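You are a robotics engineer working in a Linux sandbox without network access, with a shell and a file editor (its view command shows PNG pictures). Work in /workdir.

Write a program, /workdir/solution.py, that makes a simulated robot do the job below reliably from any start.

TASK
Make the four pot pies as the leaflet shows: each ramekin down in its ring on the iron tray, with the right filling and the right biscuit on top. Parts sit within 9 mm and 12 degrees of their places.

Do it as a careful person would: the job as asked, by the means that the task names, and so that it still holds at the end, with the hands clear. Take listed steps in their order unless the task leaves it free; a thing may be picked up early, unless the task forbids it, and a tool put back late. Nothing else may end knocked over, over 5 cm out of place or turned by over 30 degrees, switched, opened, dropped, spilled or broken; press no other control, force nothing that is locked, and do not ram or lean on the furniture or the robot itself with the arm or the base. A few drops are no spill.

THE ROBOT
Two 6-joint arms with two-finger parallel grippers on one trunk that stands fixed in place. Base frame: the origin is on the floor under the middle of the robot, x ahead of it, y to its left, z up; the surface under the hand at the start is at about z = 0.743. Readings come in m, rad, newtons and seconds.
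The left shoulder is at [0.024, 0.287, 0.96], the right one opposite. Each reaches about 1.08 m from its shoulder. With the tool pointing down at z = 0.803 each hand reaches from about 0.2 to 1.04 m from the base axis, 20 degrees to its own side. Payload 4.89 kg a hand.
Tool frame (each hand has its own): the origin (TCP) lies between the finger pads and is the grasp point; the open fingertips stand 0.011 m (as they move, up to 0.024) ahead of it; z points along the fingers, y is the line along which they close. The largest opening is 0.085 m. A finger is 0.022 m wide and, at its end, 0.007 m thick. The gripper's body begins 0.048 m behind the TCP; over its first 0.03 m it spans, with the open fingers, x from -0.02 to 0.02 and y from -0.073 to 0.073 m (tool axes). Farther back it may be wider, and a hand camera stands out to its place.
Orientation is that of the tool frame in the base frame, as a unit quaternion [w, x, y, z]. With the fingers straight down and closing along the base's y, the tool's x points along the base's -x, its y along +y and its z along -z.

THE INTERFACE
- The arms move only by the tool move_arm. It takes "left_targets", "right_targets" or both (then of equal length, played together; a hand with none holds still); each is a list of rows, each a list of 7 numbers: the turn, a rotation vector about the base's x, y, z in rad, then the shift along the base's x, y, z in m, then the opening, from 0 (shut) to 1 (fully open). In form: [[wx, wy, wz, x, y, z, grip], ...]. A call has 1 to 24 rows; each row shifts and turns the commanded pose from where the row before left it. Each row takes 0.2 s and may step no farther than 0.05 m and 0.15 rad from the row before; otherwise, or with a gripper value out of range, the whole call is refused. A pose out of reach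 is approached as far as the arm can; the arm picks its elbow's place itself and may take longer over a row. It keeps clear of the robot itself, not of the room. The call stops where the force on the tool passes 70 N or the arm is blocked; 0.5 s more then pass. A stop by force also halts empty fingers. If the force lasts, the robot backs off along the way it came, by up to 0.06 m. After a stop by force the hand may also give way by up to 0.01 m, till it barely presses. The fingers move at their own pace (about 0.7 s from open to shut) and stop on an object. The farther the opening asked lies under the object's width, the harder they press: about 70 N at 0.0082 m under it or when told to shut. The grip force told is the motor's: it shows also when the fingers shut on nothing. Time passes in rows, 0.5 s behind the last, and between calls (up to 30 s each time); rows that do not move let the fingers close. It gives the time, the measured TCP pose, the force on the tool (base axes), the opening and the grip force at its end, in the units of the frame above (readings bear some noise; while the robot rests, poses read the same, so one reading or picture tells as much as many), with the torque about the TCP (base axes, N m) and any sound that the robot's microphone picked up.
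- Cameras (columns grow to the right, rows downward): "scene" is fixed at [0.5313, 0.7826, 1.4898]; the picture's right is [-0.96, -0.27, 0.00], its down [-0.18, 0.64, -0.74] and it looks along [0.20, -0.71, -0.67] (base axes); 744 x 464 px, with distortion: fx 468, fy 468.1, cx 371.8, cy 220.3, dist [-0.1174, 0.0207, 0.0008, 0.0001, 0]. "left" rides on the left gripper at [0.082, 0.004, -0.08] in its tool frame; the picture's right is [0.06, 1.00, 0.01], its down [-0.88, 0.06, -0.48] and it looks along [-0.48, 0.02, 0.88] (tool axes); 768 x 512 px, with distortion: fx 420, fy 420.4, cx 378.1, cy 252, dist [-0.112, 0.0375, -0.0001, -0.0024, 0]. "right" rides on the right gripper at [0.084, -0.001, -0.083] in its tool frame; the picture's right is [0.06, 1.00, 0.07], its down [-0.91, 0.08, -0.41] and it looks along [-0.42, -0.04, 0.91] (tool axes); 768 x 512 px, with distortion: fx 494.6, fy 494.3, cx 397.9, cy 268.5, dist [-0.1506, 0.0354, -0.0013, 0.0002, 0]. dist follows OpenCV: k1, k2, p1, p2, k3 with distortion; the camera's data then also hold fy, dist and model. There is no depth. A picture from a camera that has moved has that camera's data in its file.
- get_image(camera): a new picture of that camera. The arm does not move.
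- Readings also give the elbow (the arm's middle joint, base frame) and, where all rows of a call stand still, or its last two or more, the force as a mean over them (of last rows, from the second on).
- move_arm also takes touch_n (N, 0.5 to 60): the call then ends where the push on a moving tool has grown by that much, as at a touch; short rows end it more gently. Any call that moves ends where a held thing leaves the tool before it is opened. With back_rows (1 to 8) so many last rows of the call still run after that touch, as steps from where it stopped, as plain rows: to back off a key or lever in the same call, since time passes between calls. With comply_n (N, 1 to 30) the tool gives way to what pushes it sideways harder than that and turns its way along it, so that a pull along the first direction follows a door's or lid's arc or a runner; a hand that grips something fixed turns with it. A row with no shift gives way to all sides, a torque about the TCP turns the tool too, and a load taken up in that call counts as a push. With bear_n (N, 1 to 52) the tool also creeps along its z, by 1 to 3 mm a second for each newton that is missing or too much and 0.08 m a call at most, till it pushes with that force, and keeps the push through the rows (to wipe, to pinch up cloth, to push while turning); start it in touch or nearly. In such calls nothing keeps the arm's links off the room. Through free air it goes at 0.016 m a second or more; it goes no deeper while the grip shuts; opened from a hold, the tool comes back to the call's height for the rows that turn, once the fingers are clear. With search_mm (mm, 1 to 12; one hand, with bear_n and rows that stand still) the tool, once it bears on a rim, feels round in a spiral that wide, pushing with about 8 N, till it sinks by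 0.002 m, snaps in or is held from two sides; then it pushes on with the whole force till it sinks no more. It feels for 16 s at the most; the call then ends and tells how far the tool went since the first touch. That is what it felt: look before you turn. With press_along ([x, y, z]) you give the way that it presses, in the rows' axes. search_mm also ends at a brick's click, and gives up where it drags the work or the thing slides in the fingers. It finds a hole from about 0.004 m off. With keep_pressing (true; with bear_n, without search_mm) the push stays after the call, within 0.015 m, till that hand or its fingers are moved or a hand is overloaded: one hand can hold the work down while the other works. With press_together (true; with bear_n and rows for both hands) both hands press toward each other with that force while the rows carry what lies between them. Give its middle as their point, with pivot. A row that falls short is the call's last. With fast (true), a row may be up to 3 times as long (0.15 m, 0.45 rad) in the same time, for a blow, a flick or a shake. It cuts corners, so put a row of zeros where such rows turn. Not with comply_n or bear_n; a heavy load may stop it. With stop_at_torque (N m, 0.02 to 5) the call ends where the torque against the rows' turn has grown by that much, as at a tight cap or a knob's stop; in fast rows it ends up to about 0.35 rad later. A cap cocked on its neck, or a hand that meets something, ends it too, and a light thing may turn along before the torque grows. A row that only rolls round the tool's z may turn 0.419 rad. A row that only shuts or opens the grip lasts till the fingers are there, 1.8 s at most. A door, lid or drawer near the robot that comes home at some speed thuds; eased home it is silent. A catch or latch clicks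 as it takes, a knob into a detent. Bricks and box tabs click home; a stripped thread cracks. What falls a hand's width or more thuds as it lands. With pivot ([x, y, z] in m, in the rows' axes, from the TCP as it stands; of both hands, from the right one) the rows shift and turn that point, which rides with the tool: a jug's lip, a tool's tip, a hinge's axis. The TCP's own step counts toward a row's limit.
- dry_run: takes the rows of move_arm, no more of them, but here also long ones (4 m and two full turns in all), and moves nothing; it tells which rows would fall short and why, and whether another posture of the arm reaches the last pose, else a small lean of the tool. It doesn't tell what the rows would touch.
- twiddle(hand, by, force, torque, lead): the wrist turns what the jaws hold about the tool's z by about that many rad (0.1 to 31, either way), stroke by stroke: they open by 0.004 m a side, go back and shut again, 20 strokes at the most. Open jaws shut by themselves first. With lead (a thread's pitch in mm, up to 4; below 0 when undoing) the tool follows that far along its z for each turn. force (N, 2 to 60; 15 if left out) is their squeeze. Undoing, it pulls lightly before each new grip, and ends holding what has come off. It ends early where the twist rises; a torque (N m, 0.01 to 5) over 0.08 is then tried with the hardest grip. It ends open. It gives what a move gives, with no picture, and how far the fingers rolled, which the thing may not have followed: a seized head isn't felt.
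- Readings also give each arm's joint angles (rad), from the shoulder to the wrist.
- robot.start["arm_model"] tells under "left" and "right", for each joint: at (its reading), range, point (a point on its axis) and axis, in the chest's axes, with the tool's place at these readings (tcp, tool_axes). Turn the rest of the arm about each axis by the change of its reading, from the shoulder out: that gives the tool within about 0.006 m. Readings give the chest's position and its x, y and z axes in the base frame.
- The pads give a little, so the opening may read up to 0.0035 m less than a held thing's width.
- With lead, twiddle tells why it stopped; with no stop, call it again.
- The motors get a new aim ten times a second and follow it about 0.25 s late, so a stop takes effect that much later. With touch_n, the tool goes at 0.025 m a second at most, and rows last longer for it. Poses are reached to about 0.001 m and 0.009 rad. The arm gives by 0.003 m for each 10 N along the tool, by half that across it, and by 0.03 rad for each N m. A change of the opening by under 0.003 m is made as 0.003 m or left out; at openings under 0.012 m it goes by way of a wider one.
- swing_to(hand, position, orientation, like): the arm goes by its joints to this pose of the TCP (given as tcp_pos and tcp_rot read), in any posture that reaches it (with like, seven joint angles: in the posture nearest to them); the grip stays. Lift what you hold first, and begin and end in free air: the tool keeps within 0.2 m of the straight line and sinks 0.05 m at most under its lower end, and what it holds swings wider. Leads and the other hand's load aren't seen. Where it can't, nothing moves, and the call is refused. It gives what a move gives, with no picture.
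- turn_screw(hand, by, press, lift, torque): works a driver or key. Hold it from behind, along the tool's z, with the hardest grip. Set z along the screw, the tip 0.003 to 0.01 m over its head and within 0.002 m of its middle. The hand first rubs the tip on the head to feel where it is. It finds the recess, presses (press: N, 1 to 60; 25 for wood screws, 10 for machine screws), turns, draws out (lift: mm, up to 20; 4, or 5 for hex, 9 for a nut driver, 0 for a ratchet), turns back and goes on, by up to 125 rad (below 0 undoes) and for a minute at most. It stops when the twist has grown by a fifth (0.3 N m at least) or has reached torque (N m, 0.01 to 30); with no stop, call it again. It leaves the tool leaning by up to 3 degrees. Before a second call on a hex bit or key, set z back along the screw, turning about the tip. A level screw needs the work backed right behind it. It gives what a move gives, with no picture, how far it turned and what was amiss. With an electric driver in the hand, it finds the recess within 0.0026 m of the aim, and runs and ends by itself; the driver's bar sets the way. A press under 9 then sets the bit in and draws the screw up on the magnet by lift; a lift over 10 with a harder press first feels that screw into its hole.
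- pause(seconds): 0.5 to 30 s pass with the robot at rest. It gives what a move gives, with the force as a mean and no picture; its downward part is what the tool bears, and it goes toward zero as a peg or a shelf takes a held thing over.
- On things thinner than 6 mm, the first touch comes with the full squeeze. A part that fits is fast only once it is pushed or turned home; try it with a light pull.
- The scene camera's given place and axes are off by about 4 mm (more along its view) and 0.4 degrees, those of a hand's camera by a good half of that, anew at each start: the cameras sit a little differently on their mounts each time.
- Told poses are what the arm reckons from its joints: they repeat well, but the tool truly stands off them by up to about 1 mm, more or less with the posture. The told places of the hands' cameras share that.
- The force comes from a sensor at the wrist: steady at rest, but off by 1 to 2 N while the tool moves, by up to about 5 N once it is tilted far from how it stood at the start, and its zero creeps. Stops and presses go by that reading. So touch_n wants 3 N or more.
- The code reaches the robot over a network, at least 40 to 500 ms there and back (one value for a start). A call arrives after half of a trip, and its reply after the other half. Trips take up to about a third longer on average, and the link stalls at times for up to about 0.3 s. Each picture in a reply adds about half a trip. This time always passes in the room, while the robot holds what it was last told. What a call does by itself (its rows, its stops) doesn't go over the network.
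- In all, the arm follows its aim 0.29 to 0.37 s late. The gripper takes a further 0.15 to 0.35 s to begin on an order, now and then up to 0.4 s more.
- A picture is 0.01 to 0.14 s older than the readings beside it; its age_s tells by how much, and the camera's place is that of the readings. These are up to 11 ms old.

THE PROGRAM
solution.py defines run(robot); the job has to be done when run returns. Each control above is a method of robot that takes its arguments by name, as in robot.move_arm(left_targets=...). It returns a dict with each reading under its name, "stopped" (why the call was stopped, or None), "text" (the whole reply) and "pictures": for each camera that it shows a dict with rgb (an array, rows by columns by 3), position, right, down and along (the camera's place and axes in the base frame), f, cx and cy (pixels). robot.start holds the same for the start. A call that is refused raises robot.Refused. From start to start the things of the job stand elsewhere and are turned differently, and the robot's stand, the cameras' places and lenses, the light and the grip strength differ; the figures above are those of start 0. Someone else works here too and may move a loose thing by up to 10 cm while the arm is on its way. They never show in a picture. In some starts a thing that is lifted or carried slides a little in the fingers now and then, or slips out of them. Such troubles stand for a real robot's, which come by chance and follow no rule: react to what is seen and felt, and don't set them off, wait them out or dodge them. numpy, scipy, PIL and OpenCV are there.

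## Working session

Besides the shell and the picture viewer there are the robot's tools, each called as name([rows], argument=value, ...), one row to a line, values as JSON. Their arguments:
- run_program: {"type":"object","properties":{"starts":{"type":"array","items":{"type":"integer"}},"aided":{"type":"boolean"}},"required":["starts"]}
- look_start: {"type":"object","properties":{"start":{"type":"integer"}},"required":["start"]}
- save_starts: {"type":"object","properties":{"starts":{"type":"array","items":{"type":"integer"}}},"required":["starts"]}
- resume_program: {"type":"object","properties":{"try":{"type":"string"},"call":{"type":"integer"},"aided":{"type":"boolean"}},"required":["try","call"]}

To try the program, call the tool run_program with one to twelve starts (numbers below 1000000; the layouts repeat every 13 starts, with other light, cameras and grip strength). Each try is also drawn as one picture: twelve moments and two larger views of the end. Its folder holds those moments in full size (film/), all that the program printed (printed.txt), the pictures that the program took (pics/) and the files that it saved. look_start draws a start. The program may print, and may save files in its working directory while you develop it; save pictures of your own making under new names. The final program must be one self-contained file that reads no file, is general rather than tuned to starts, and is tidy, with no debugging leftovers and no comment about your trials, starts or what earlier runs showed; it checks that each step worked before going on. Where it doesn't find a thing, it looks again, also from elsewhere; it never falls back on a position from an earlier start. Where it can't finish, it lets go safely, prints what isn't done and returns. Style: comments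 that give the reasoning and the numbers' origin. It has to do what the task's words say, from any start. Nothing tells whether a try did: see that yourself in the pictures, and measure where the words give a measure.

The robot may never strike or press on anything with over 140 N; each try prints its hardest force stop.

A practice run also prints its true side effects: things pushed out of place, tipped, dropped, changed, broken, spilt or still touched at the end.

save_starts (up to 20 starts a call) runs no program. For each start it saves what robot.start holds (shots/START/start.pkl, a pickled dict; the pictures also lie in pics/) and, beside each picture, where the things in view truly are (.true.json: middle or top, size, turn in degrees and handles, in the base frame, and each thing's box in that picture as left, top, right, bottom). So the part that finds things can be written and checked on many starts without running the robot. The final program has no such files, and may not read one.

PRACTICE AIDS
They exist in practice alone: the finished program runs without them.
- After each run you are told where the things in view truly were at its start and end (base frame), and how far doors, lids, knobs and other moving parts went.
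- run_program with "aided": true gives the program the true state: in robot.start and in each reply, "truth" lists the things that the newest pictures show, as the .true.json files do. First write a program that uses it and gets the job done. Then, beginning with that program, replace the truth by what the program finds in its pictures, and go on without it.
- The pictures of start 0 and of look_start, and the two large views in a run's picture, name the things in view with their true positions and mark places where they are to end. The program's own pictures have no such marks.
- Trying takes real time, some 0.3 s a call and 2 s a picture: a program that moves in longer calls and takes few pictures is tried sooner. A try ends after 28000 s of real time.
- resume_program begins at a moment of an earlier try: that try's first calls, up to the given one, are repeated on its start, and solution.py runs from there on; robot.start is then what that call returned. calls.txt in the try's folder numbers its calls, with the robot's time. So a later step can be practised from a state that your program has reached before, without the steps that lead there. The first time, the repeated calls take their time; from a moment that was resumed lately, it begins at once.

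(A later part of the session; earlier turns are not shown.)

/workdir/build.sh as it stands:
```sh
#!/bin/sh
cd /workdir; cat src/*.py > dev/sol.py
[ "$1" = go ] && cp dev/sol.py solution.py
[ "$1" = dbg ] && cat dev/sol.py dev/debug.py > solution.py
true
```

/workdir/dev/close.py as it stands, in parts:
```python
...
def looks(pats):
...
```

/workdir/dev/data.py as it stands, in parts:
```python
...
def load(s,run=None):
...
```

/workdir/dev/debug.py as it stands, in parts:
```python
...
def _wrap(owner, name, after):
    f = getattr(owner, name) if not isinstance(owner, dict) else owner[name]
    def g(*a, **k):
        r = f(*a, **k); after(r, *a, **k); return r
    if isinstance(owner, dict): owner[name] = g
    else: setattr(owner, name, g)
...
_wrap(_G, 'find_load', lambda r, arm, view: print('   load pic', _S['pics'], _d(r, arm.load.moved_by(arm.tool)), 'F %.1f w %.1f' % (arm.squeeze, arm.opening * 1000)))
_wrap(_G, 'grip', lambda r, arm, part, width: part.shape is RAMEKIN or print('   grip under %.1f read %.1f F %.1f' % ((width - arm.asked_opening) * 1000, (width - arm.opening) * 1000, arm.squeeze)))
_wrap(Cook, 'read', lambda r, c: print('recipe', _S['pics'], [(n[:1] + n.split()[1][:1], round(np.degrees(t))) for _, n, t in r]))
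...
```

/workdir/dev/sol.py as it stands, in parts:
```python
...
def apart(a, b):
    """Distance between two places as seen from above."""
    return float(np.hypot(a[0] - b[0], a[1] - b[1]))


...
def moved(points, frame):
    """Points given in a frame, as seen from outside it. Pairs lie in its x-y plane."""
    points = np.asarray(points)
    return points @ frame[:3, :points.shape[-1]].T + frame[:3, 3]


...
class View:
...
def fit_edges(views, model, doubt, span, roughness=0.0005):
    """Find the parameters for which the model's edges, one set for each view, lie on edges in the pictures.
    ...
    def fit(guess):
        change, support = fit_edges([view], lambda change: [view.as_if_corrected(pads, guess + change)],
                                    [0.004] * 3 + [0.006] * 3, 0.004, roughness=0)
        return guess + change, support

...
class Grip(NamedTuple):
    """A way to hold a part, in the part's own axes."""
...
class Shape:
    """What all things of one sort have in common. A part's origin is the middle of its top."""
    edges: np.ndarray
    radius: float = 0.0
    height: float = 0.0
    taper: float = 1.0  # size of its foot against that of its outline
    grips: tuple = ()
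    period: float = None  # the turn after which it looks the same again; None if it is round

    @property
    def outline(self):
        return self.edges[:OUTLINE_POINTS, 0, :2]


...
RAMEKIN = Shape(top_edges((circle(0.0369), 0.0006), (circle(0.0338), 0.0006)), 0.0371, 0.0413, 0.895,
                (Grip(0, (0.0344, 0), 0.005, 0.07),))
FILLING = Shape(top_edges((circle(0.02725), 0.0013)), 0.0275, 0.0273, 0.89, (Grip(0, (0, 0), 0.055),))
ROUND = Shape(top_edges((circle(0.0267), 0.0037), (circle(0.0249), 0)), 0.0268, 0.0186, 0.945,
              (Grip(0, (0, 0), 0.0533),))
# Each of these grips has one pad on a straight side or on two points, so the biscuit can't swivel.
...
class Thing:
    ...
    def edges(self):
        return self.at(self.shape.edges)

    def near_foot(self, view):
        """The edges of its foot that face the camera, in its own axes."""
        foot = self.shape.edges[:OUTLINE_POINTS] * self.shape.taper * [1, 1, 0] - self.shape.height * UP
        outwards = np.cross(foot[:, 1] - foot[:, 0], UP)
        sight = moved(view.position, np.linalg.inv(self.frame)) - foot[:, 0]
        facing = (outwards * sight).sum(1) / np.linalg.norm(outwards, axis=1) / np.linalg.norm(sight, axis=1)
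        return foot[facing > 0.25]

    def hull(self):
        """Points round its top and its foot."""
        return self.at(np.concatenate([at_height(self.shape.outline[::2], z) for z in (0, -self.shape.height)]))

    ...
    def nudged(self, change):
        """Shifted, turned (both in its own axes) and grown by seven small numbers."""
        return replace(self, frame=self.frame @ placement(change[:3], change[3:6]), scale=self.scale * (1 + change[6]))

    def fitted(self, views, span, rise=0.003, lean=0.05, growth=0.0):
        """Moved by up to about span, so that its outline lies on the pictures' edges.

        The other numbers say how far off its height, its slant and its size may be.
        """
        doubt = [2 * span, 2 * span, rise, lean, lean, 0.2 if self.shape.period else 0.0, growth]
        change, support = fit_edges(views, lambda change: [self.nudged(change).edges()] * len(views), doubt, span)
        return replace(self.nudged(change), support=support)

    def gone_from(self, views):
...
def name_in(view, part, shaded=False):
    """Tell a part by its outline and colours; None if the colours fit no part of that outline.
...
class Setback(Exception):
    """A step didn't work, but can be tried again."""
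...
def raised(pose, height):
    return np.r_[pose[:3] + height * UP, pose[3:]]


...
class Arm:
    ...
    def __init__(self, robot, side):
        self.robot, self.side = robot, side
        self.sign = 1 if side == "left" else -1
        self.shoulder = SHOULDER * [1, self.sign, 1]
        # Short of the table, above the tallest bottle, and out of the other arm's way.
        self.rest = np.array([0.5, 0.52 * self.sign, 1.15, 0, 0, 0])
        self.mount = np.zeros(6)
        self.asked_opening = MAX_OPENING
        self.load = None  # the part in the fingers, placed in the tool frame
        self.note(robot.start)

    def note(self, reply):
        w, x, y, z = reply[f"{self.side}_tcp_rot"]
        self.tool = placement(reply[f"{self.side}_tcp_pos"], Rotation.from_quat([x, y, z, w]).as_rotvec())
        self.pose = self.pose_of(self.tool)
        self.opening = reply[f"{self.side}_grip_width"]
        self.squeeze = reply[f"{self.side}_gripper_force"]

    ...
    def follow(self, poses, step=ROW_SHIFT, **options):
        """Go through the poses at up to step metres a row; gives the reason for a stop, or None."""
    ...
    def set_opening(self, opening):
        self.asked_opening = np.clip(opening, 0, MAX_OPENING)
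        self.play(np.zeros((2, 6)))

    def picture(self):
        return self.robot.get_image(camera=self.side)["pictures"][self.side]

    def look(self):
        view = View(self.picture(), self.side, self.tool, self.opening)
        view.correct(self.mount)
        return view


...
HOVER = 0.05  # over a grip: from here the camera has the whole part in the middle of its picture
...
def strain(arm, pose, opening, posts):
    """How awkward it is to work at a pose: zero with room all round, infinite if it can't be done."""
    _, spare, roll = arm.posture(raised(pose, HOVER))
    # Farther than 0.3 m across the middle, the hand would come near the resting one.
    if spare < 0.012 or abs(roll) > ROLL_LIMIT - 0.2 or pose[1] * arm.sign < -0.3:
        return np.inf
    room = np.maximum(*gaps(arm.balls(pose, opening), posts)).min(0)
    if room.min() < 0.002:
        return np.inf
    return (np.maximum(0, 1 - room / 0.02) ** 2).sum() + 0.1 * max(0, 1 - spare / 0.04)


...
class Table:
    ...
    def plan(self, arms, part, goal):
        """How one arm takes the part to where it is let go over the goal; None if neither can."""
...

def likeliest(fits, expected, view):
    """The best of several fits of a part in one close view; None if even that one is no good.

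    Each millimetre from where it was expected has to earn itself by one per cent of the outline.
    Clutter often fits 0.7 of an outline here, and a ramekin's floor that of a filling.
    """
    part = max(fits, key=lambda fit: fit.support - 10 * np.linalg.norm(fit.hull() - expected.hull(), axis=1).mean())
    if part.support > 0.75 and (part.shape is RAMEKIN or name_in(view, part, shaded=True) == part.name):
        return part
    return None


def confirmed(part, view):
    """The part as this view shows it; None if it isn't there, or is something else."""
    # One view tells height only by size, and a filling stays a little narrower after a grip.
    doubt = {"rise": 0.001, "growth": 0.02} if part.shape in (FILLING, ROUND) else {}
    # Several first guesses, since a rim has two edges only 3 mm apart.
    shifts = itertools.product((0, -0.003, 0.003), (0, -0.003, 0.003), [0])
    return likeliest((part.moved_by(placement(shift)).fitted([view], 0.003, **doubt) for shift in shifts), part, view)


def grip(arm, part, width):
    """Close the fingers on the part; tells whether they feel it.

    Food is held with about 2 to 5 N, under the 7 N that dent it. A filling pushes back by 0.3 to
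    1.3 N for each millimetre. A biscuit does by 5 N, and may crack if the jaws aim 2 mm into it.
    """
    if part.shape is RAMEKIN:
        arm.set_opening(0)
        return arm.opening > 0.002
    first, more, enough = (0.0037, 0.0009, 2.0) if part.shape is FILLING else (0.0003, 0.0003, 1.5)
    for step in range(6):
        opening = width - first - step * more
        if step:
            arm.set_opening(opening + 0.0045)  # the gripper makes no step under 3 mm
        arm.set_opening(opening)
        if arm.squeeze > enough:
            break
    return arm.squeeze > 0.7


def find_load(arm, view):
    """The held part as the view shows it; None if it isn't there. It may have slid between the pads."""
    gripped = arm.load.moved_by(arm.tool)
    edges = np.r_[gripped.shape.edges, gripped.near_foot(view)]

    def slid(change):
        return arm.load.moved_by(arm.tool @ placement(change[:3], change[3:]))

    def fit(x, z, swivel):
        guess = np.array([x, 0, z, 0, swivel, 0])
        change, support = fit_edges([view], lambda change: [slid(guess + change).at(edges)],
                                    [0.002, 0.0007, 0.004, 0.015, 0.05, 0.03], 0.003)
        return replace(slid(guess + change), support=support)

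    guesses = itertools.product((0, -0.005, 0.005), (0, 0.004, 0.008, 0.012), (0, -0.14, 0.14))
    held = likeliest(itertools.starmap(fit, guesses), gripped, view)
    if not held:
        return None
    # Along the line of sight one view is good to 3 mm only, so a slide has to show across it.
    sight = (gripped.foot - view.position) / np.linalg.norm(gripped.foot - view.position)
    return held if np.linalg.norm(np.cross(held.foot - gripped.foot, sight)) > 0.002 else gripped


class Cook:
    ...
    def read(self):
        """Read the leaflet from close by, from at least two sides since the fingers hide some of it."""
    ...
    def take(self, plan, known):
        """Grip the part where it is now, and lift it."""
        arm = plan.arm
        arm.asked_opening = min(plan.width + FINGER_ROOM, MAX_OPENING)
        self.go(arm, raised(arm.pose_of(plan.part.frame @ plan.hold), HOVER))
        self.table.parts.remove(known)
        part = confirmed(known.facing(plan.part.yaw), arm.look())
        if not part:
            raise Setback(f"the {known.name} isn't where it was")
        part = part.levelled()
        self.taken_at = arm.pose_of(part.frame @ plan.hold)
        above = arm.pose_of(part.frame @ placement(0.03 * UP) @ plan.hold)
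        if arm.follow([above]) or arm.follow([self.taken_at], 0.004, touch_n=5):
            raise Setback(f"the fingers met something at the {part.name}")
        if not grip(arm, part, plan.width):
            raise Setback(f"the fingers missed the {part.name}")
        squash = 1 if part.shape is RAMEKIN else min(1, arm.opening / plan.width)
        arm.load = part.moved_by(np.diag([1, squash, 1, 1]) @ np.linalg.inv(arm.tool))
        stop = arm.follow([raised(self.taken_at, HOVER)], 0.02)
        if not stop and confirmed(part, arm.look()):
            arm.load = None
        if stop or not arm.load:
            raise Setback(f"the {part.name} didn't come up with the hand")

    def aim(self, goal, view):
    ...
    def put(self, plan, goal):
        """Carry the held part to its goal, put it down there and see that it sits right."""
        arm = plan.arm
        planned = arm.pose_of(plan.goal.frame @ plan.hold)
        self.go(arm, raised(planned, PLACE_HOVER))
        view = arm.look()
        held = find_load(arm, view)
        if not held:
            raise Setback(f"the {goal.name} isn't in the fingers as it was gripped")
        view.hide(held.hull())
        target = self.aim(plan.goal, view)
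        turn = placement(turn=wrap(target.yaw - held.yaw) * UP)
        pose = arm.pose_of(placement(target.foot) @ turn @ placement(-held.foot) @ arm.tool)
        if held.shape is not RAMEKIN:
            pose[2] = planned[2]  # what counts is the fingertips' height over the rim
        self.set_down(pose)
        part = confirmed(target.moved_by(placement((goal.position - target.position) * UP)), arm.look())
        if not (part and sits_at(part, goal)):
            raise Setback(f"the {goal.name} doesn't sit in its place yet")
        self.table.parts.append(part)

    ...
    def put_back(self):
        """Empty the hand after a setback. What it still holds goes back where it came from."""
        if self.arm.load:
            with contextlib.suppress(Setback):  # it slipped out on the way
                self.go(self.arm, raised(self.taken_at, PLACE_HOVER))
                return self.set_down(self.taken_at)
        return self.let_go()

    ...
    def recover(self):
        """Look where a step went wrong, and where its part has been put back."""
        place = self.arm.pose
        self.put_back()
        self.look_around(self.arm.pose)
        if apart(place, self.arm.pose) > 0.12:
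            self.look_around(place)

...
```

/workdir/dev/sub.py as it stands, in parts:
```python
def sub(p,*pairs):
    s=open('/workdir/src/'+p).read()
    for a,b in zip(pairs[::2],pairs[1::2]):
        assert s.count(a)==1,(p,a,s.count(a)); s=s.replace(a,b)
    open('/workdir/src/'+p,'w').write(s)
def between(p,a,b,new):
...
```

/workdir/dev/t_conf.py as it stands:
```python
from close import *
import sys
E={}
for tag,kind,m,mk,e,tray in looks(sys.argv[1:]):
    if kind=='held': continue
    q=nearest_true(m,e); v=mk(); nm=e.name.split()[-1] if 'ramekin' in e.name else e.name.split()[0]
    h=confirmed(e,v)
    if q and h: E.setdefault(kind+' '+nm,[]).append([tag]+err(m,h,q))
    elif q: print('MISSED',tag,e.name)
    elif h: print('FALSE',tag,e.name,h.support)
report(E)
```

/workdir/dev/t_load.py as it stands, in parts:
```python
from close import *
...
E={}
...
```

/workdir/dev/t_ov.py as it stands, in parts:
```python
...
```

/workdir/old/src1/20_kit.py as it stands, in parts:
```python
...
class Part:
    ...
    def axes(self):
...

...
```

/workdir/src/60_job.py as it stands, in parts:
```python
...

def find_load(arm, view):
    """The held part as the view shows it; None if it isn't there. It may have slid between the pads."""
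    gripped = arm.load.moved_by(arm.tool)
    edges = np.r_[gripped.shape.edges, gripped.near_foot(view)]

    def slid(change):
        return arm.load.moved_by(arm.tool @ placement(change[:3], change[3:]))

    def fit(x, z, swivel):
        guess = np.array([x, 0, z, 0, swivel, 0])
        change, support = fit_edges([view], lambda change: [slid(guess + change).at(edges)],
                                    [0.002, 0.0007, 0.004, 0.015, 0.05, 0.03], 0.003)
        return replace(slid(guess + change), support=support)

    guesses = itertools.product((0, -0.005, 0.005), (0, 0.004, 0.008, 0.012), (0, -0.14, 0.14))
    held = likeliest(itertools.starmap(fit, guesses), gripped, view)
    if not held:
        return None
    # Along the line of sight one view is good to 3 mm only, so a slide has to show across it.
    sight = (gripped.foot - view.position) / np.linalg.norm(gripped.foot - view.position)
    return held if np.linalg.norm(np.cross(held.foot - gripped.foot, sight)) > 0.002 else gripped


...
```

View /workdir/view/a.png

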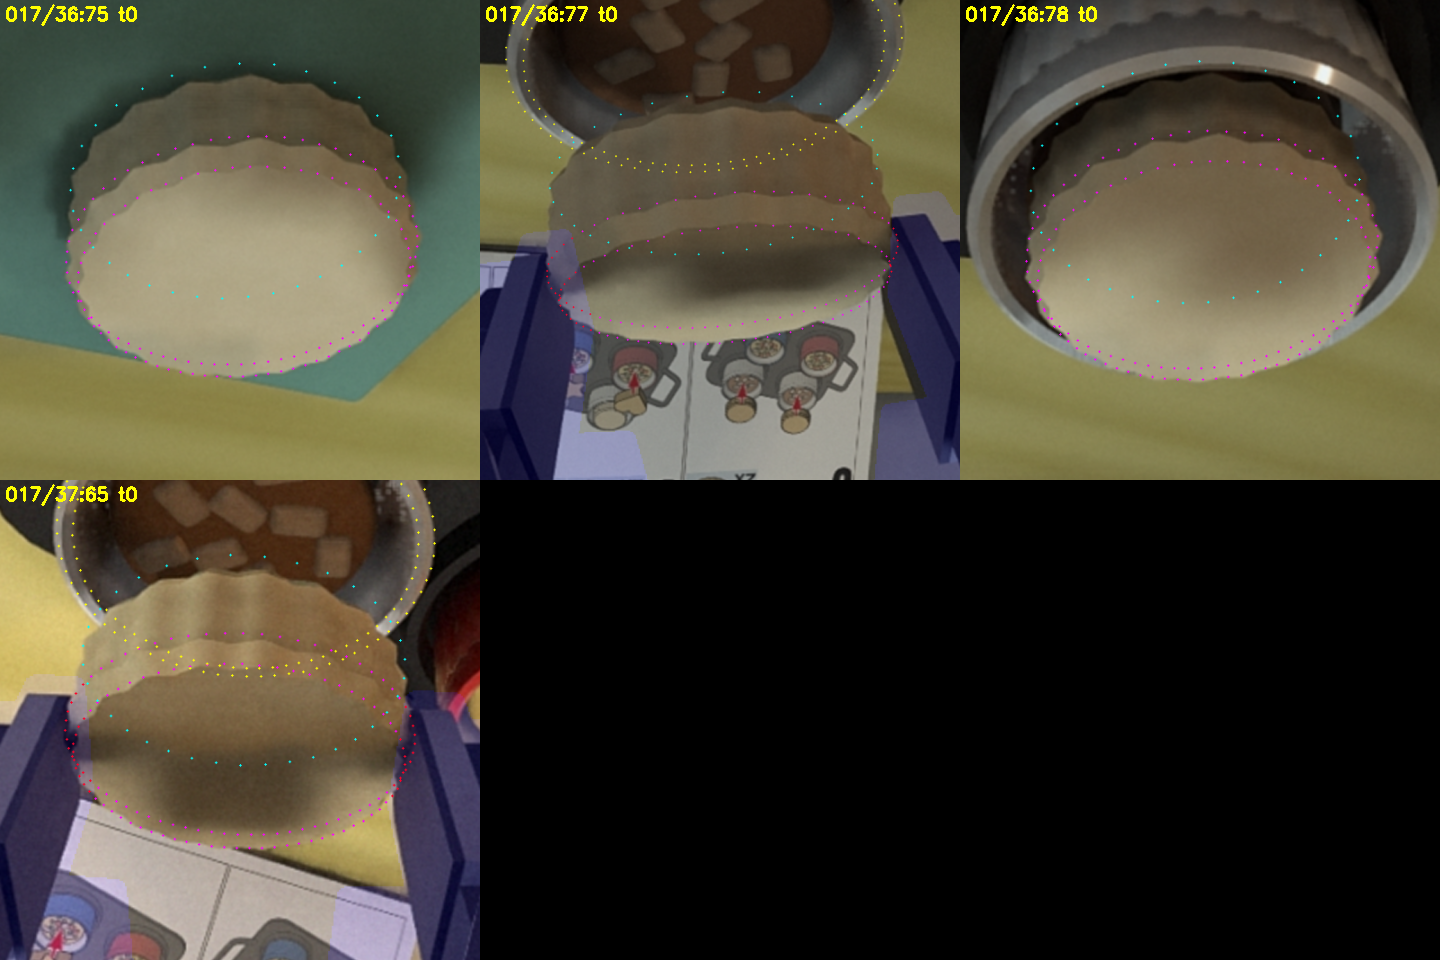

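```bash
cd /workdir/dev; cat sub.py; python - <<'E'
from sub import *
sub('20_kit','''    period: float = None  # the turn after which it looks the same again; None if it is round
''','''    period: float = None  # the turn after which it looks the same again; None if it is round
    crown: float = 0.0  # radius within which its top hides the edges behind it
''',
'''              (Grip(0, (0, 0), 0.0533),))''','''              (Grip(0, (0, 0), 0.0533),), crown=0.0245)''',
'''    def near_foot(self, view):''','''    def edges_shown(self, view):
        """The edges that its own top doesn't hide from the camera, in its own axes."""
        points = self.shape.edges[:, 0]
        sight = moved(view.position, np.linalg.inv(self.frame)) - points
        through_top = points - sight * points[:, 2:] / sight[:, 2:]
        return self.shape.edges[np.linalg.norm(through_top, axis=1) >= self.shape.crown]

    def near_foot(self, view):''',
'''        doubt = [2 * span, 2 * span, rise, lean, lean, 0.2 if self.shape.period else 0.0, growth]
        change, support = fit_edges(views, lambda change: [self.nudged(change).edges()] * len(views), doubt, span)
''','''        doubt = [2 * span, 2 * span, rise, lean, lean, 0.2 if self.shape.period else 0.0, growth]
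        shown = [self.edges_shown(view) for view in views]
        change, support = fit_edges(views, lambda change: list(map(self.nudged(change).at, shown)), doubt, span)
''')
sub('30_arm','''    def picture(self):''','''    def feels_something(self):
        """The motor shows up to 0.4 N in the open, and its full force when the fingers are shut on nothing."""
        return self.squeeze > 0.7 and self.opening > 0.002

    def picture(self):''')
sub('60_job','''        arm.set_opening(0)
        return arm.opening > 0.002
    first, more, enough = (0.0037, 0.0009, 2.0) if part.shape is FILLING else (0.0003, 0.0003, 1.5)
    for step in range(6):
        opening = width - first - step * more
        if step:
            arm.set_opening(opening + 0.0045)  # the gripper makes no step under 3 mm
        arm.set_opening(opening)
        if arm.squeeze > enough:
            break
    return arm.squeeze > 0.7
''','''        openings, enough = [0.0], 0.0
    elif part.shape is FILLING:
        openings, enough = width - np.linspace(0.0028, 0.0091, 10), 2.6
    else:
        openings, enough = width - np.linspace(0.0003, 0.0018, 6), 1.5
    for opening in openings:
        if arm.asked_opening < opening + 0.0045:
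            arm.set_opening(opening + 0.0045)  # the gripper makes no step under 3 mm
        arm.set_opening(opening)
        if arm.squeeze > enough:
            break
''',
'''"""Close the fingers on the part; tells whether they feel it.''','''"""Close the fingers on the part, step by step until they hold it firmly enough.''',
'''edges = np.r_[gripped.shape.edges, gripped.near_foot(view)]''','''edges = np.r_[gripped.edges_shown(view), gripped.near_foot(view)]''',
'''        if not grip(arm, part, plan.width):
''','''        grip(arm, part, plan.width)
        if not arm.feels_something():
''',
'''        stop = arm.follow([raised(self.taken_at, HOVER)], 0.02)
        if not stop and confirmed(part, arm.look()):
            arm.load = None
        if stop or not arm.load:
            raise Setback(f"the {part.name} didn't come up with the hand")
''','''        if stop := arm.follow([raised(self.taken_at, HOVER)], 0.02):
            raise Setback(f"the {part.name} didn't come up: {stop}")
        if not arm.feels_something():
            self.held_part(arm.look())

    def held_part(self, view):
        """The load as the view shows it.

        The hand counts as empty only if the load isn't felt either, since it may then be opened in mid-air.
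        """
        arm, name = self.arm, self.arm.load.name
        if held := find_load(arm, view):
            return held
        if not arm.feels_something():
            arm.load = None
        raise Setback(f"the {name} isn't in the fingers as it was gripped")
''',
'''        held = find_load(arm, view)
        if not held:
            raise Setback(f"the {goal.name} isn't in the fingers as it was gripped")
''','''        held = self.held_part(view)
''')
E
cd ..; python - <<'E'
import re
s=open('dev/debug.py').read()
s=s.replace("""_wrap(_G, 'grip', lambda r, arm, part, width: part.shape is RAMEKIN or print('   grip under %.1f read %.1f F %.1f' % ((width - arm.asked_opening) * 1000, (width - arm.opening) * 1000, arm.squeeze)))""",
"""_H = []
_wrap(Arm, 'set_opening', lambda r, arm, o: _H.append((o, arm.opening, arm.squeeze)))
_grip = grip
def grip(arm, part, width):
    _H.clear(); _grip(arm, part, width)
    if part.shape is not RAMEKIN: print('   grip', ' '.join('%.1f/%.1f/F%.1f' % ((width - a) * 1000, (width - b) * 1000, f) for a, b, f in _H[::2]), 'idle', max([0] + [h[2] for h in _H[1::2]]))""")
open('dev/debug.py','w').write(s)
E
./build.sh; cd dev; (python t_conf.py 010 011 017 > /tmp/c.txt &  python t_load.py 010 011 017 > /tmp/l.txt; wait); cat /tmp/c.txt /tmp/l.txt; python - <<'E'
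import pickle,glob,numpy as np
a=[m['squeeze'] for f in glob.glob('/workdir/runs/01*/looks.pkl') for n,m in pickle.load(open(f,'rb')).items() if n!='tall' and not m['load']]
print(np.percentile(a,[0,50,90,99,100]))
E
```

```text
def sub(p,*pairs):
    s=open('/workdir/src/'+p).read()
    for a,b in zip(pairs[::2],pairs[1::2]):
        assert s.count(a)==1,(p,a,s.count(a)); s=s.replace(a,b)
    open('/workdir/src/'+p,'w').write(s)
def between(p,a,b,new):
    s=open('/workdir/src/'+p).read()
    i=s.index(a); j=s.index(b,i) if b else len(s)
    open('/workdir/src/'+p,'w').write(s[:i]+new+s[j:])
pick gravy       n 19 [ 0.1 -0.1  0.1  1.5] sd [0.7 0.5 0.4 0.8] max [2.1 1.1 0.7 2.8] 017/37:51 sup [0.91 0.96 0.97] 017/36:59
pick heart       n  8 [-0.3  0.  -0.2  0.6] sd [0.5 0.6 0.5 0.4] max [1.1 1.2 1.  1.5] 010/28:61 sup [0.99 1.   1.  ] 010/28:61
pick ramekin     n 58 [ 0.4  0.1 -0.6  0.3] sd [0.4 0.4 0.4 0.2] max [1.2 0.9 1.3 0.7] 010/30:34 sup [0.93 0.94 0.98] 010/27:31
pick round       n 17 [ 1.1 -0.1 -0.7  1. ] sd [0.8 0.4 0.2 0.7] max [2.7 0.8 1.2 2.7] 017/36:75 sup [0.79 0.84 0.93] 017/36:75
pick star        n  8 [-0.3  0.  -1.1  0.4] sd [0.3 0.4 0.3 0.5] max [0.9 0.6 1.7 0.9] 017/36:87 sup [0.9  0.93 0.97] 010/28:64
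pick vegetable   n 18 [ 0.6 -0.  -0.9  0.8] sd [0.3 0.6 0.3 0.7] max [1.2 1.1 1.5 3.1] 010/28:46 sup [0.97 0.97 0.99] 010/26:43
placed gravy     n 18 [0.5 0.1 0.  2.2] sd [1.  0.6 0.5 1.1] max [3.7 1.2 1.2 4.4] 010/28:54 sup [0.83 0.88 0.94] 011/32:165
placed heart     n  8 [-0.9  0.   0.5  0.4] sd [0.4 0.6 0.5 0.2] max [1.7 0.9 1.5 0.7] 010/26:63 sup [0.99 0.99 0.99] 010/28:63
placed ramekin   n 45 [ 0.2 -0.2 -0.2  0.3] sd [0.4 0.4 0.3 0.2] max [0.8 1.  1.  0.7] 010/27:36 sup [0.93 0.97 0.98] 010/27:39
placed round     n 16 [ 0.5 -0.   0.3  1.5] sd [0.7 0.5 0.4 1.3] max [1.7 0.8 1.1 6. ] 017/36:78 sup [0.77 0.86 0.93] 017/36:78
placed star      n  8 [-0.9  0.1 -0.   0.5] sd [0.2 0.5 0.5 0.3] max [1.4 0.9 0.9 1. ] 017/35:83 sup [0.96 0.96 0.97] 017/36:90
placed vegetable n 18 [ 0.5 -0.2  0.   2. ] sd [0.8 0.7 0.5 0.9] max [2.  2.2 1.1 4.8] 010/38:53 sup [0.84 0.89 0.94] 010/38:53
  slide 010/26:38 red ramekin [-0.6 -0.2 -6.5] 1 tooltilt 0 [-0.6  0.1  0.3 -0.4]
  slide 010/28:65 star biscuit [-0.8  0.2  0.1] 12 tooltilt 0 [  0.8  -0.2  -0.1 -12. ]
  slide 010/29:47 vegetable filling [-1.5 -0.7 -2.5] 3 tooltilt 19 [ 0.1  0.5 -0.8 -1.4]
  slide 011/31:289 blue ramekin [-1.  -0.8  1. ] 5 tooltilt 30 [ 1.   0.8 -1.  -4.4]
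MISSED 017/36:60 gravy filling [0.04 0.02 0.15 0.16 0.04 0.82 0.19]
  slide 017/36:61 gravy filling [-0.   1.5 -3.6] 3 tooltilt -20 [-1.2 -0.4  1.7 -2.4]
  slide 017/37:53 gravy filling [-2.  -0.6 -2.6] 1 tooltilt -20 [-0.7  0.4  1.2  0.4]
  slide 017/37:57 vegetable filling [-1.9 -0.3 -0.5] 4 tooltilt 0 [-1.1 -0.2  1.8 -2.1]
gravy            n 26 [-0.2  0.2  0.1  0.1] sd [0.7 0.6 0.7 0.6] max [1.6 1.3 1.8 2.4] 017/37:52 sup [0. 0. 0.] 010/26:47
heart            n 11 [ 0.1  0.1 -0.5  0.1] sd [0.5 0.4 0.4 0.4] max [1.  0.6 1.  0.6] 017/37:73 sup [0. 0. 0.] 010/26:62
ramekin          n 84 [ 0.   0.1 -0.3 -0. ] sd [0.6 0.7 0.7 0.7] max [1.2 2.2 2.3 4.4] 010/27:41 sup [0. 0. 0.] 010/26:32
round            n 24 [ 0.6  0.2 -0.5  0.1] sd [0.8 0.4 0.4 0.3] max [2.  0.9 1.6 0.6] 017/37:65 sup [0. 0. 0.] 010/26:56
star             n 11 [-0.2 -0.8 -0.7 -0.9] sd [0.6 0.6 0.8 3.5] max [ 1.2  1.5  1.7 12. ] 017/36:88 sup [0. 0. 0.] 010/26:70
vegetable        n 26 [ 0.1  0.  -0.4 -0. ] sd [0.7 0.3 0.8 0.7] max [1.6 0.8 1.8 2.1] 011/32:167 sup [0. 0. 0.] 010/26:44
[0.  0.1 0.1 0.2 0.5]Traceback (most recent call last):
  File "<stdin>", line 2, in <module>
  File "/workdir/dev/sub.py", line 2, in sub
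    s=open('/workdir/src/'+p).read()
      ~~~~^^^^^^^^^^^^^^^^^^^
FileNotFoundError: [Errno 2] No such file or directory: '/workdir/src/20_kit'
```

```bash
cd /workdir/dev; python - <<'E'
from sub import *
sub('20_kit.py','''    period: float = None  # the turn after which it looks the same again; None if it is round
''','''    period: float = None  # the turn after which it looks the same again; None if it is round
    crown: float = 0.0  # radius within which its top hides the edges behind it
''',
'''              (Grip(0, (0, 0), 0.0533),))''','''              (Grip(0, (0, 0), 0.0533),), crown=0.0245)''',
'''    def near_foot(self, view):''','''    def edges_shown(self, view):
        """The edges that its own top doesn't hide from the camera, in its own axes."""
        points = self.shape.edges[:, 0]
        sight = moved(view.position, np.linalg.inv(self.frame)) - points
        through_top = points - sight * points[:, 2:] / sight[:, 2:]
        return self.shape.edges[np.linalg.norm(through_top, axis=1) >= self.shape.crown]

    def near_foot(self, view):''',
'''        change, support = fit_edges(views, lambda change: [self.nudged(change).edges()] * len(views), doubt, span)
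''','''        shown = [self.edges_shown(view) for view in views]
        change, support = fit_edges(views, lambda change: list(map(self.nudged(change).at, shown)), doubt, span)
''')
sub('30_arm.py','''    def picture(self):''','''    def feels_something(self):
        """The motor shows up to 0.5 N in the open, and its full force when the fingers are shut on nothing."""
        return self.squeeze > 0.7 and self.opening > 0.002

    def picture(self):''')
between('60_job.py','''        arm.set_opening(0)
''','''

def find_load''','''        openings, enough = [0.0], 0.0
    elif part.shape is FILLING:
        openings, enough = width - np.linspace(0.0028, 0.0091, 10), 2.6
    else:
        openings, enough = width - np.linspace(0.0003, 0.0018, 6), 1.5
    for opening in openings:
        if arm.asked_opening < opening + 0.0045:
            arm.set_opening(opening + 0.0045)  # the gripper makes no step under 3 mm
        arm.set_opening(opening)
        if arm.squeeze > enough:
            break
''')
sub('60_job.py',
'''"""Close the fingers on the part; tells whether they feel it.''','''"""Close the fingers on the part, step by step until they hold it firmly enough.''',
'''edges = np.r_[gripped.shape.edges, gripped.near_foot(view)]''','''edges = np.r_[gripped.edges_shown(view), gripped.near_foot(view)]''',
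'''        if not grip(arm, part, plan.width):
''','''        grip(arm, part, plan.width)
        if not arm.feels_something():
''',
'''        stop = arm.follow([raised(self.taken_at, HOVER)], 0.02)
        if not stop and confirmed(part, arm.look()):
            arm.load = None
        if stop or not arm.load:
            raise Setback(f"the {part.name} didn't come up with the hand")
''','''        if stop := arm.follow([raised(self.taken_at, HOVER)], 0.02):
            raise Setback(f"the {part.name} didn't come up: {stop}")
        if not arm.feels_something():
            self.held_part(arm.look())

    def held_part(self, view):
        """The load as the view shows it.

        The hand counts as empty only if the load isn't felt either, since it may then be opened in mid-air.
        """
        arm, name = self.arm, self.arm.load.name
        if held := find_load(arm, view):
            return held
        if not arm.feels_something():
            arm.load = None
        raise Setback(f"the {name} isn't in the fingers as it was gripped")
''',
'''        held = find_load(arm, view)
        if not held:
            raise Setback(f"the {goal.name} isn't in the fingers as it was gripped")
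''','''        held = self.held_part(view)
''')
E
cd ..; ./build.sh; cd dev; cat t_load.py; (python t_conf.py 010 011 017 > /tmp/c.txt &  python t_load.py 010 011 017 > /tmp/l.txt; wait); grep 'round\|MISS\|FALSE' /tmp/c.txt /tmp/l.txt; python t_ov.py 017/36:60 010/28:65 011/31:289
```

```text
from close import *
import sys,time,types
from t_name import feats
E={}
for tag,kind,m,mk,e,tray in looks(sys.argv[1:]):
    if kind!='held': continue
    q=nearest_true(m,e); v=mk(); nm=e.name.split()[-1] if 'ramekin' in e.name else e.name.split()[0]
    arm=types.SimpleNamespace(load=thing(m['load']),tool=m['tool'],opening=m['opening'])
    h=find_load(arm,v)
    if q and h: E.setdefault(nm,[]).append([tag]+err(m,h,q))
    elif q: f=feats(v,q); print('MISSED',tag,e.name,f and np.array(f))
    elif h: print('FALSE',tag,e.name,h.support)
    if q and (np.linalg.norm(q.position-e.position)>2.7e-3 or q.tilt>3): print('  slide',tag,e.name,np.array(err(m,q,e)[:3]).round(1),q.tilt,'tooltilt',round(np.degrees(np.arcsin(m['tool'][2,0]))),h and np.array(err(m,h,q)[:4]).round(1))
report(E)
/tmp/c.txt:pick round       n 17 [ 0.6 -0.1 -0.7  1. ] sd [0.6 0.4 0.2 0.5] max [1.7 0.9 1.1 2.4] 010/28:55 sup [0.9  0.9  0.96] 017/37:63
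/tmp/c.txt:placed round     n 16 [ 0.2 -0.   0.3  1.6] sd [0.7 0.5 0.4 1.3] max [1.3 0.7 1.1 6. ] 010/28:57 sup [0.88 0.9  0.93] 017/36:82
/tmp/l.txt:MISSED 017/36:60 gravy filling [0.04 0.02 0.15 0.16 0.04 0.82 0.19]
/tmp/l.txt:round            n 24 [ 0.6  0.2 -0.5  0.1] sd [0.8 0.4 0.4 0.3] max [2.  0.9 1.6 0.6] 017/37:65 sup [0. 0. 0.] 010/26:56
```

View /workdir/view/a.png

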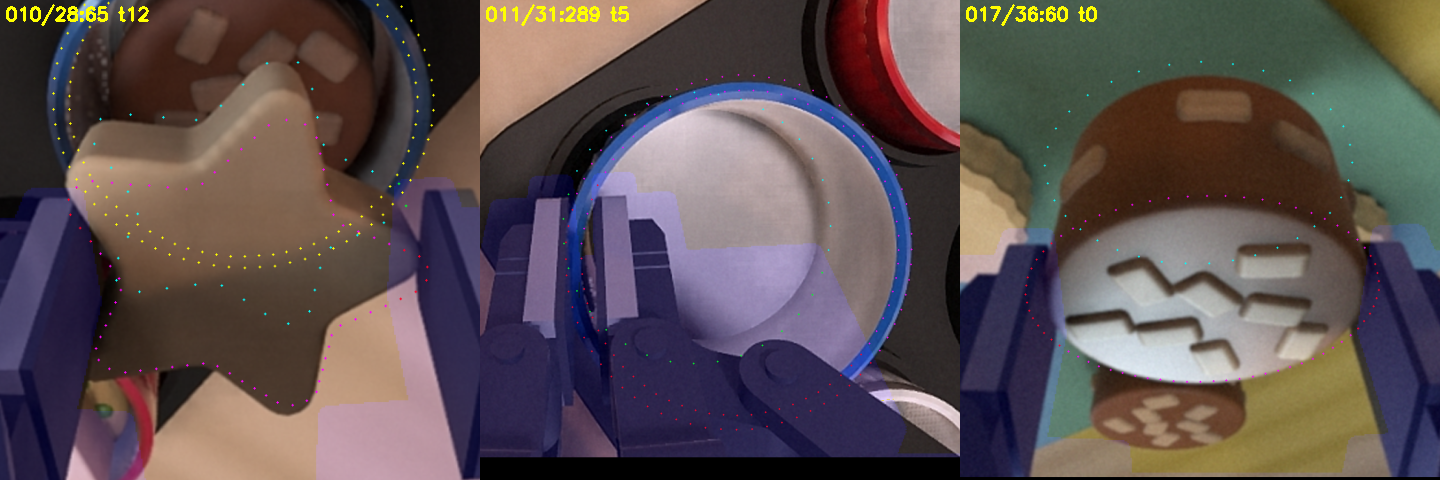

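```bash
cd /workdir/dev; python - <<'E'
from sub import *
between('60_job.py','def likeliest','''

def confirmed''','''def likeliest(fits, expected, view, felt=False):
    """The best of several fits of a part in one close view; None if even that one is no good.

    Each millimetre from where it was expected has to earn itself by one per cent of the outline.
    Clutter often fits 0.7 of an outline here, and a ramekin's floor that of a filling. So food
    has to show its colours too, unless the fingers feel it; glare on gravy can hide them.
    """
    part = max(fits, key=lambda fit: fit.support - 10 * np.linalg.norm(fit.hull() - expected.hull(), axis=1).mean())
    if part.shape is RAMEKIN:
        return part if part.support > 0.83 else None
    return part if part.support > 0.75 and (felt or name_in(view, part, shaded=True) == part.name) else None
''')
sub('60_job.py','held = likeliest(itertools.starmap(fit, guesses), gripped, view)','held = likeliest(itertools.starmap(fit, guesses), gripped, view, arm.feels_something())',
'''        place = self.arm.pose
        self.put_back()''','''        place = self.arm.pose
        self.arm.setbacks.append(place)
        self.put_back()''')
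sub('30_arm.py','''        self.note(robot.start)''','''        self.setbacks = []  # the poses at which a step has gone wrong
        self.note(robot.start)''')
sub('40_plan.py','''    return (np.maximum(0, 1 - room / 0.02) ** 2).sum() + 0.1 * max(0, 1 - spare / 0.04)
''','''    # What has gone wrong from one side, through glare or a finger in the way, may work from another.
    setbacks = sum(apart(pose, other) < 0.03 and np.linalg.norm((pose - other)[3:]) < 0.45 for other in arm.setbacks)
    return (np.maximum(0, 1 - room / 0.02) ** 2).sum() + 0.1 * max(0, 1 - spare / 0.04) + 0.25 * setbacks
''')
E
cd ..; ./build.sh dbg; cd dev; python t_plan.py 16 17; python -m pyflakes sol.py 2>&1 | head
```

```text
16 3s 2s wr:L+0 c0.0 h59 | wr:L+0 c0.0 h55 | rr:L+0 c0.0 h55 | br:L+0 c0.0 h61 | vf:L+10 c0.3 h149 | vf:R-20 c0.1 h61 | gf:R-10 c0.0 h60 | gf:R+20 c0.1 h68 | rb:L+10 c0.1 h70 | rb:R+20 c0.0 h69 | hb:R+10 c0.1 h71 | sb:R+0 c0.3 h78
17 3s 2s wr:L+0 c0.0 h59 | wr:L+0 c0.0 h61 | rr:L+0 c0.0 h60 | br:L+10 c0.0 h60 | gf:R+10 c0.2 h59 | gf:R+10 c0.0 h59 | vf:L+0 c0.0 h60 | vf:R+0 c0.0 h60 | rb:R+30 c1.3 h304 | rb:R+0 c0.2 h88 | hb:R+0 c0.0 h70 | sb:R+0 c0.2 h78
python3.13: No module named pyflakes
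```

run_program(starts=[39,40,41,42,43,44,45,46,47,51], aided=true)

```text
start 39: the program crashed; ended at 109 s after 59 calls; force stops 0; side effects: none; picture: runs/018_start39/film.png
truly, at the start (base frame, m): iron pie tray middle [0.848, 0.003, 0.754], turned -68.0 degrees; white ramekin middle [0.724, 0.264, 0.764], turned -20.0 degrees; white ramekin middle [0.843, 0.44, 0.764], turned -124.0 degrees; red ramekin middle [0.644, 0.417, 0.764], turned -72.0 degrees; blue ramekin middle [0.928, 0.28, 0.764], turned -74.0 degrees; vegetable filling middle [0.759, -0.216, 0.765], turned 69.0 degrees; gravy filling middle [0.85, -0.381, 0.765], turned 179.0 degrees; gravy filling middle [0.956, -0.309, 0.765], turned -94.0 degrees; vegetable filling middle [0.848, -0.212, 0.765], turned -95.0 degrees; round biscuit middle [0.865, -0.284, 0.76], turned -43.0 degrees; round biscuit middle [0.741, -0.297, 0.76], turned 149.0 degrees; heart biscuit middle [0.932, -0.237, 0.76], turned -29.0 degrees; star biscuit middle [0.849, -0.501, 0.752], turned 67.0 degrees; pastry board middle [0.846, -0.304, 0.747], turned -98.0 degrees
truly, at the end (base frame, m): iron pie tray middle [0.848, 0.003, 0.754], turned -68.0 degrees; white ramekin middle [0.724, 0.264, 0.764], turned -20.0 degrees; white ramekin middle [0.843, 0.44, 0.764], turned -124.0 degrees; red ramekin middle [0.644, 0.417, 0.764], turned -72.0 degrees; blue ramekin middle [0.928, 0.28, 0.764], turned -74.0 degrees; vegetable filling middle [0.759, -0.216, 0.765], turned 69.0 degrees; gravy filling middle [0.85, -0.381, 0.765], turned 179.0 degrees; gravy filling middle [0.956, -0.309, 0.765], turned -94.0 degrees; vegetable filling middle [0.848, -0.212, 0.765], turned -95.0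 degrees; round biscuit middle [0.865, -0.284, 0.76], turned -43.0 degrees; round biscuit middle [0.741, -0.297, 0.76], turned 149.0 degrees; heart biscuit middle [0.932, -0.237, 0.76], turned -29.0 degrees; star biscuit middle [0.849, -0.501, 0.752], turned 67.0 degrees
                                                                                                                                                                                                                                                                                                                                                                                                                                                                                                                                                                                                                                                                                                                                                                                                                               
Traceback (most recent call last):
  File "solution.py", line 1584, in run
    try: _run(robot)
         ~~~~^^^^^^^
  File "solution.py", line 1519, in run
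    cook.make_pies()
    ~~~~~~~~~~~~~~^^
  File "solution.py", line 1495, in make_pies
    self.survey("the leaflet" if table.tray else "the tray")
    ~~~~~~~~~~~^^^^^^^^^^^^^^^^^^^^^^^^^^^^^^^^^^^^^^^^^^^^^
  File "solution.py", line 1536, in g
    r = f(*a, **k); after(r, *a, **k); return r
  File "solution.py", line 1344, in survey
    self.table.renew(tray.facing(self.table.tray.yaw if self.table.tray else -np.pi / 2), views)
    ~~~~~~~~~~~~~~~~^^^^^^^^^^^^^^^^^^^^^^^^^^^^^^^^^^^^^^^^^^^^^^^^^^^^^^^^^^^^^^^^^^^^^^^^^^^^
  File "solution.py", line 1139, in renew
    self.leaflet = find_leaflet(views, points[score > SURE], self.z)
                   ~~~~~~~~~~~~^^^^^^^^^^^^^^^^^^^^^^^^^^^^^^^^^^^^^
  File "solution.py", line 747, in find_leaflet
    return best_seen([leaflet.fitted(near, 0.012, lean=0.02, growth=0.05)]) if near else None
                      ~~~~~~~~~~~~~~^^^^^^^^^^^^^^^^^^^^^^^^^^^^^^^^^^^^^
  File "solution.py", line 453, in fitted
    shown = [self.edges_shown(view) for view in views]
             ~~~~~~~~~~~~~~~~^^^^^^
  File "solution.py", line 407, in edges_shown
    sight = moved(view.position, np.linalg.inv(self.frame)) - points
            ~~~~~~~~~~~~~~~~~~~~~~~~~~~~~~~~~~~~~~~~~~~~~~~~^~~~~~~~
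ValueError: operands could not be broadcast together with shapes (3,) (160,2)

start 40: the program crashed; ended at 97 s after 59 calls; force stops 0; side effects: none; picture: runs/018_start40/film.png
truly, at the start (base frame, m): iron pie tray middle [0.753, 0.082, 0.75], turned -177.0 degrees; white ramekin middle [0.619, 0.273, 0.759], turned -110.0 degrees; white ramekin middle [0.727, 0.409, 0.759], turned 35.0 degrees; red ramekin middle [0.828, 0.453, 0.759], turned -174.0 degrees; blue ramekin middle [0.923, 0.35, 0.759], turned 164.0 degrees; gravy filling middle [0.678, -0.153, 0.76], turned 3.0 degrees; gravy filling middle [0.827, -0.279, 0.76], turned -139.0 degrees; vegetable filling middle [0.905, -0.223, 0.76], turned -51.0 degrees; vegetable filling middle [0.748, -0.096, 0.76], turned -48.0 degrees; round biscuit middle [0.799, -0.202, 0.756], turned -85.0 degrees; round biscuit middle [0.839, -0.109, 0.756], turned 2.0 degrees; heart biscuit middle [0.712, -0.251, 0.756], turned 103.0 degrees; star biscuit middle [0.793, -0.468, 0.747], turned -109.0 degrees; coarse salt jar middle [0.634, -0.372, 0.793], turned 99.0 degrees; pot pie leaflet middle [1.044, 0.08, 0.862], turned -87.0 degrees; pastry board middle [0.8, -0.219, 0.742], turned -68.0 degrees
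truly, at the end (base frame, m): iron pie tray middle [0.753, 0.082, 0.75], turned -177.0 degrees; white ramekin middle [0.619, 0.273, 0.759], turned -110.0 degrees; white ramekin middle [0.727, 0.409, 0.759], turned 35.0 degrees; red ramekin middle [0.828, 0.453, 0.759], turned -174.0 degrees; blue ramekin middle [0.923, 0.35, 0.759], turned 164.0 degrees; gravy filling middle [0.678, -0.153, 0.76], turned 3.0 degrees; gravy filling middle [0.827, -0.279, 0.76], turned -139.0 degrees; vegetable filling middle [0.905, -0.223, 0.76], turned -51.0 degrees; vegetable filling middle [0.748, -0.096, 0.76], turned -48.0 degrees; round biscuit middle [0.799, -0.202, 0.756], turned -85.0 degrees; round biscuit middle [0.839, -0.109, 0.756], turned 2.0 degrees; heart biscuit middle [0.712, -0.251, 0.756], turned 103.0 degrees; star biscuit middle [0.793, -0.468, 0.747], turned -109.0 degrees; pot pie leaflet middle [1.044, 0.08, 0.862], turned -87.0 degrees
                                                                                                                                                                                                                                                                                                                                                                                                                                                                                                                                                                                                                                                                                                                                                                                                                               
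Traceback (most recent call last):
  File "solution.py", line 1584, in run
    try: _run(robot)
         ~~~~^^^^^^^
  File "solution.py", line 1519, in run
    cook.make_pies()
    ~~~~~~~~~~~~~~^^
  File "solution.py", line 1495, in make_pies
    self.survey("the leaflet" if table.tray else "the tray")
    ~~~~~~~~~~~^^^^^^^^^^^^^^^^^^^^^^^^^^^^^^^^^^^^^^^^^^^^^
  File "solution.py", line 1536, in g
    r = f(*a, **k); after(r, *a, **k); return r
  File "solution.py", line 1344, in survey
    self.table.renew(tray.facing(self.table.tray.yaw if self.table.tray else -np.pi / 2), views)
    ~~~~~~~~~~~~~~~~^^^^^^^^^^^^^^^^^^^^^^^^^^^^^^^^^^^^^^^^^^^^^^^^^^^^^^^^^^^^^^^^^^^^^^^^^^^^
  File "solution.py", line 1139, in renew
    self.leaflet = find_leaflet(views, points[score > SURE], self.z)
                   ~~~~~~~~~~~~^^^^^^^^^^^^^^^^^^^^^^^^^^^^^^^^^^^^^
  File "solution.py", line 747, in find_leaflet
    return best_seen([leaflet.fitted(near, 0.012, lean=0.02, growth=0.05)]) if near else None
                      ~~~~~~~~~~~~~~^^^^^^^^^^^^^^^^^^^^^^^^^^^^^^^^^^^^^
  File "solution.py", line 453, in fitted
    shown = [self.edges_shown(view) for view in views]
             ~~~~~~~~~~~~~~~~^^^^^^
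  File "solution.py", line 407, in edges_shown
    sight = moved(view.position, np.linalg.inv(self.frame)) - points
            ~~~~~~~~~~~~~~~~~~~~~~~~~~~~~~~~~~~~~~~~~~~~~~~~^~~~~~~~
ValueError: operands could not be broadcast together with shapes (3,) (160,2)

start 41: the program crashed; ended at 90 s after 59 calls; force stops 0; side effects: none; picture: runs/018_start41/film.png
truly, at the start (base frame, m): iron pie tray middle [0.83, -0.036, 0.744], turned -176.0 degrees; white ramekin middle [0.696, 0.276, 0.753], turned -127.0 degrees; white ramekin middle [0.764, 0.169, 0.753], turned 39.0 degrees; red ramekin middle [1.054, 0.161, 0.753], turned -121.0 degrees; blue ramekin middle [0.971, 0.29, 0.753], turned 35.0 degrees; gravy filling middle [0.771, -0.427, 0.754], turned -85.0 degrees; vegetable filling middle [0.758, -0.506, 0.754], turned -179.0 degrees; vegetable filling middle [0.882, -0.375, 0.754], turned 33.0 degrees; gravy filling middle [0.668, -0.333, 0.754], turned -161.0 degrees; round biscuit middle [0.749, -0.34, 0.749], turned 18.0 degrees; round biscuit middle [0.681, -0.426, 0.749], turned -166.0 degrees; heart biscuit middle [0.852, -0.295, 0.749], turned -163.0 degrees; star biscuit middle [0.636, -0.557, 0.748], turned -122.0 degrees; pastry board middle [0.764, -0.411, 0.736], turned -81.0 degrees
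truly, at the end (base frame, m): iron pie tray middle [0.83, -0.036, 0.744], turned -176.0 degrees; white ramekin middle [0.696, 0.276, 0.753], turned -127.0 degrees; white ramekin middle [0.764, 0.169, 0.753], turned 39.0 degrees; red ramekin middle [1.054, 0.161, 0.753], turned -121.0 degrees; blue ramekin middle [0.971, 0.29, 0.753], turned 35.0 degrees; gravy filling middle [0.771, -0.427, 0.754], turned -85.0 degrees; vegetable filling middle [0.758, -0.506, 0.754], turned -179.0 degrees; vegetable filling middle [0.882, -0.375, 0.754], turned 33.0 degrees; gravy filling middle [0.668, -0.333, 0.754], turned -161.0 degrees; round biscuit middle [0.749, -0.34, 0.749], turned 18.0 degrees; round biscuit middle [0.681, -0.426, 0.749], turned -166.0 degrees; heart biscuit middle [0.852, -0.295, 0.749], turned -163.0 degrees; star biscuit middle [0.636, -0.557, 0.748], turned -122.0 degrees; pot pie leaflet middle [1.115, -0.23, 0.87], turned -94.0 degrees
                                                                                                                                                                                                                                                                                                                                                                                                                                                                                                                                                                                                                                                                                                                                                                                                                               
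Traceback (most recent call last):
  File "solution.py", line 1584, in run
    try: _run(robot)
         ~~~~^^^^^^^
  File "solution.py", line 1519, in run
    cook.make_pies()
    ~~~~~~~~~~~~~~^^
  File "solution.py", line 1495, in make_pies
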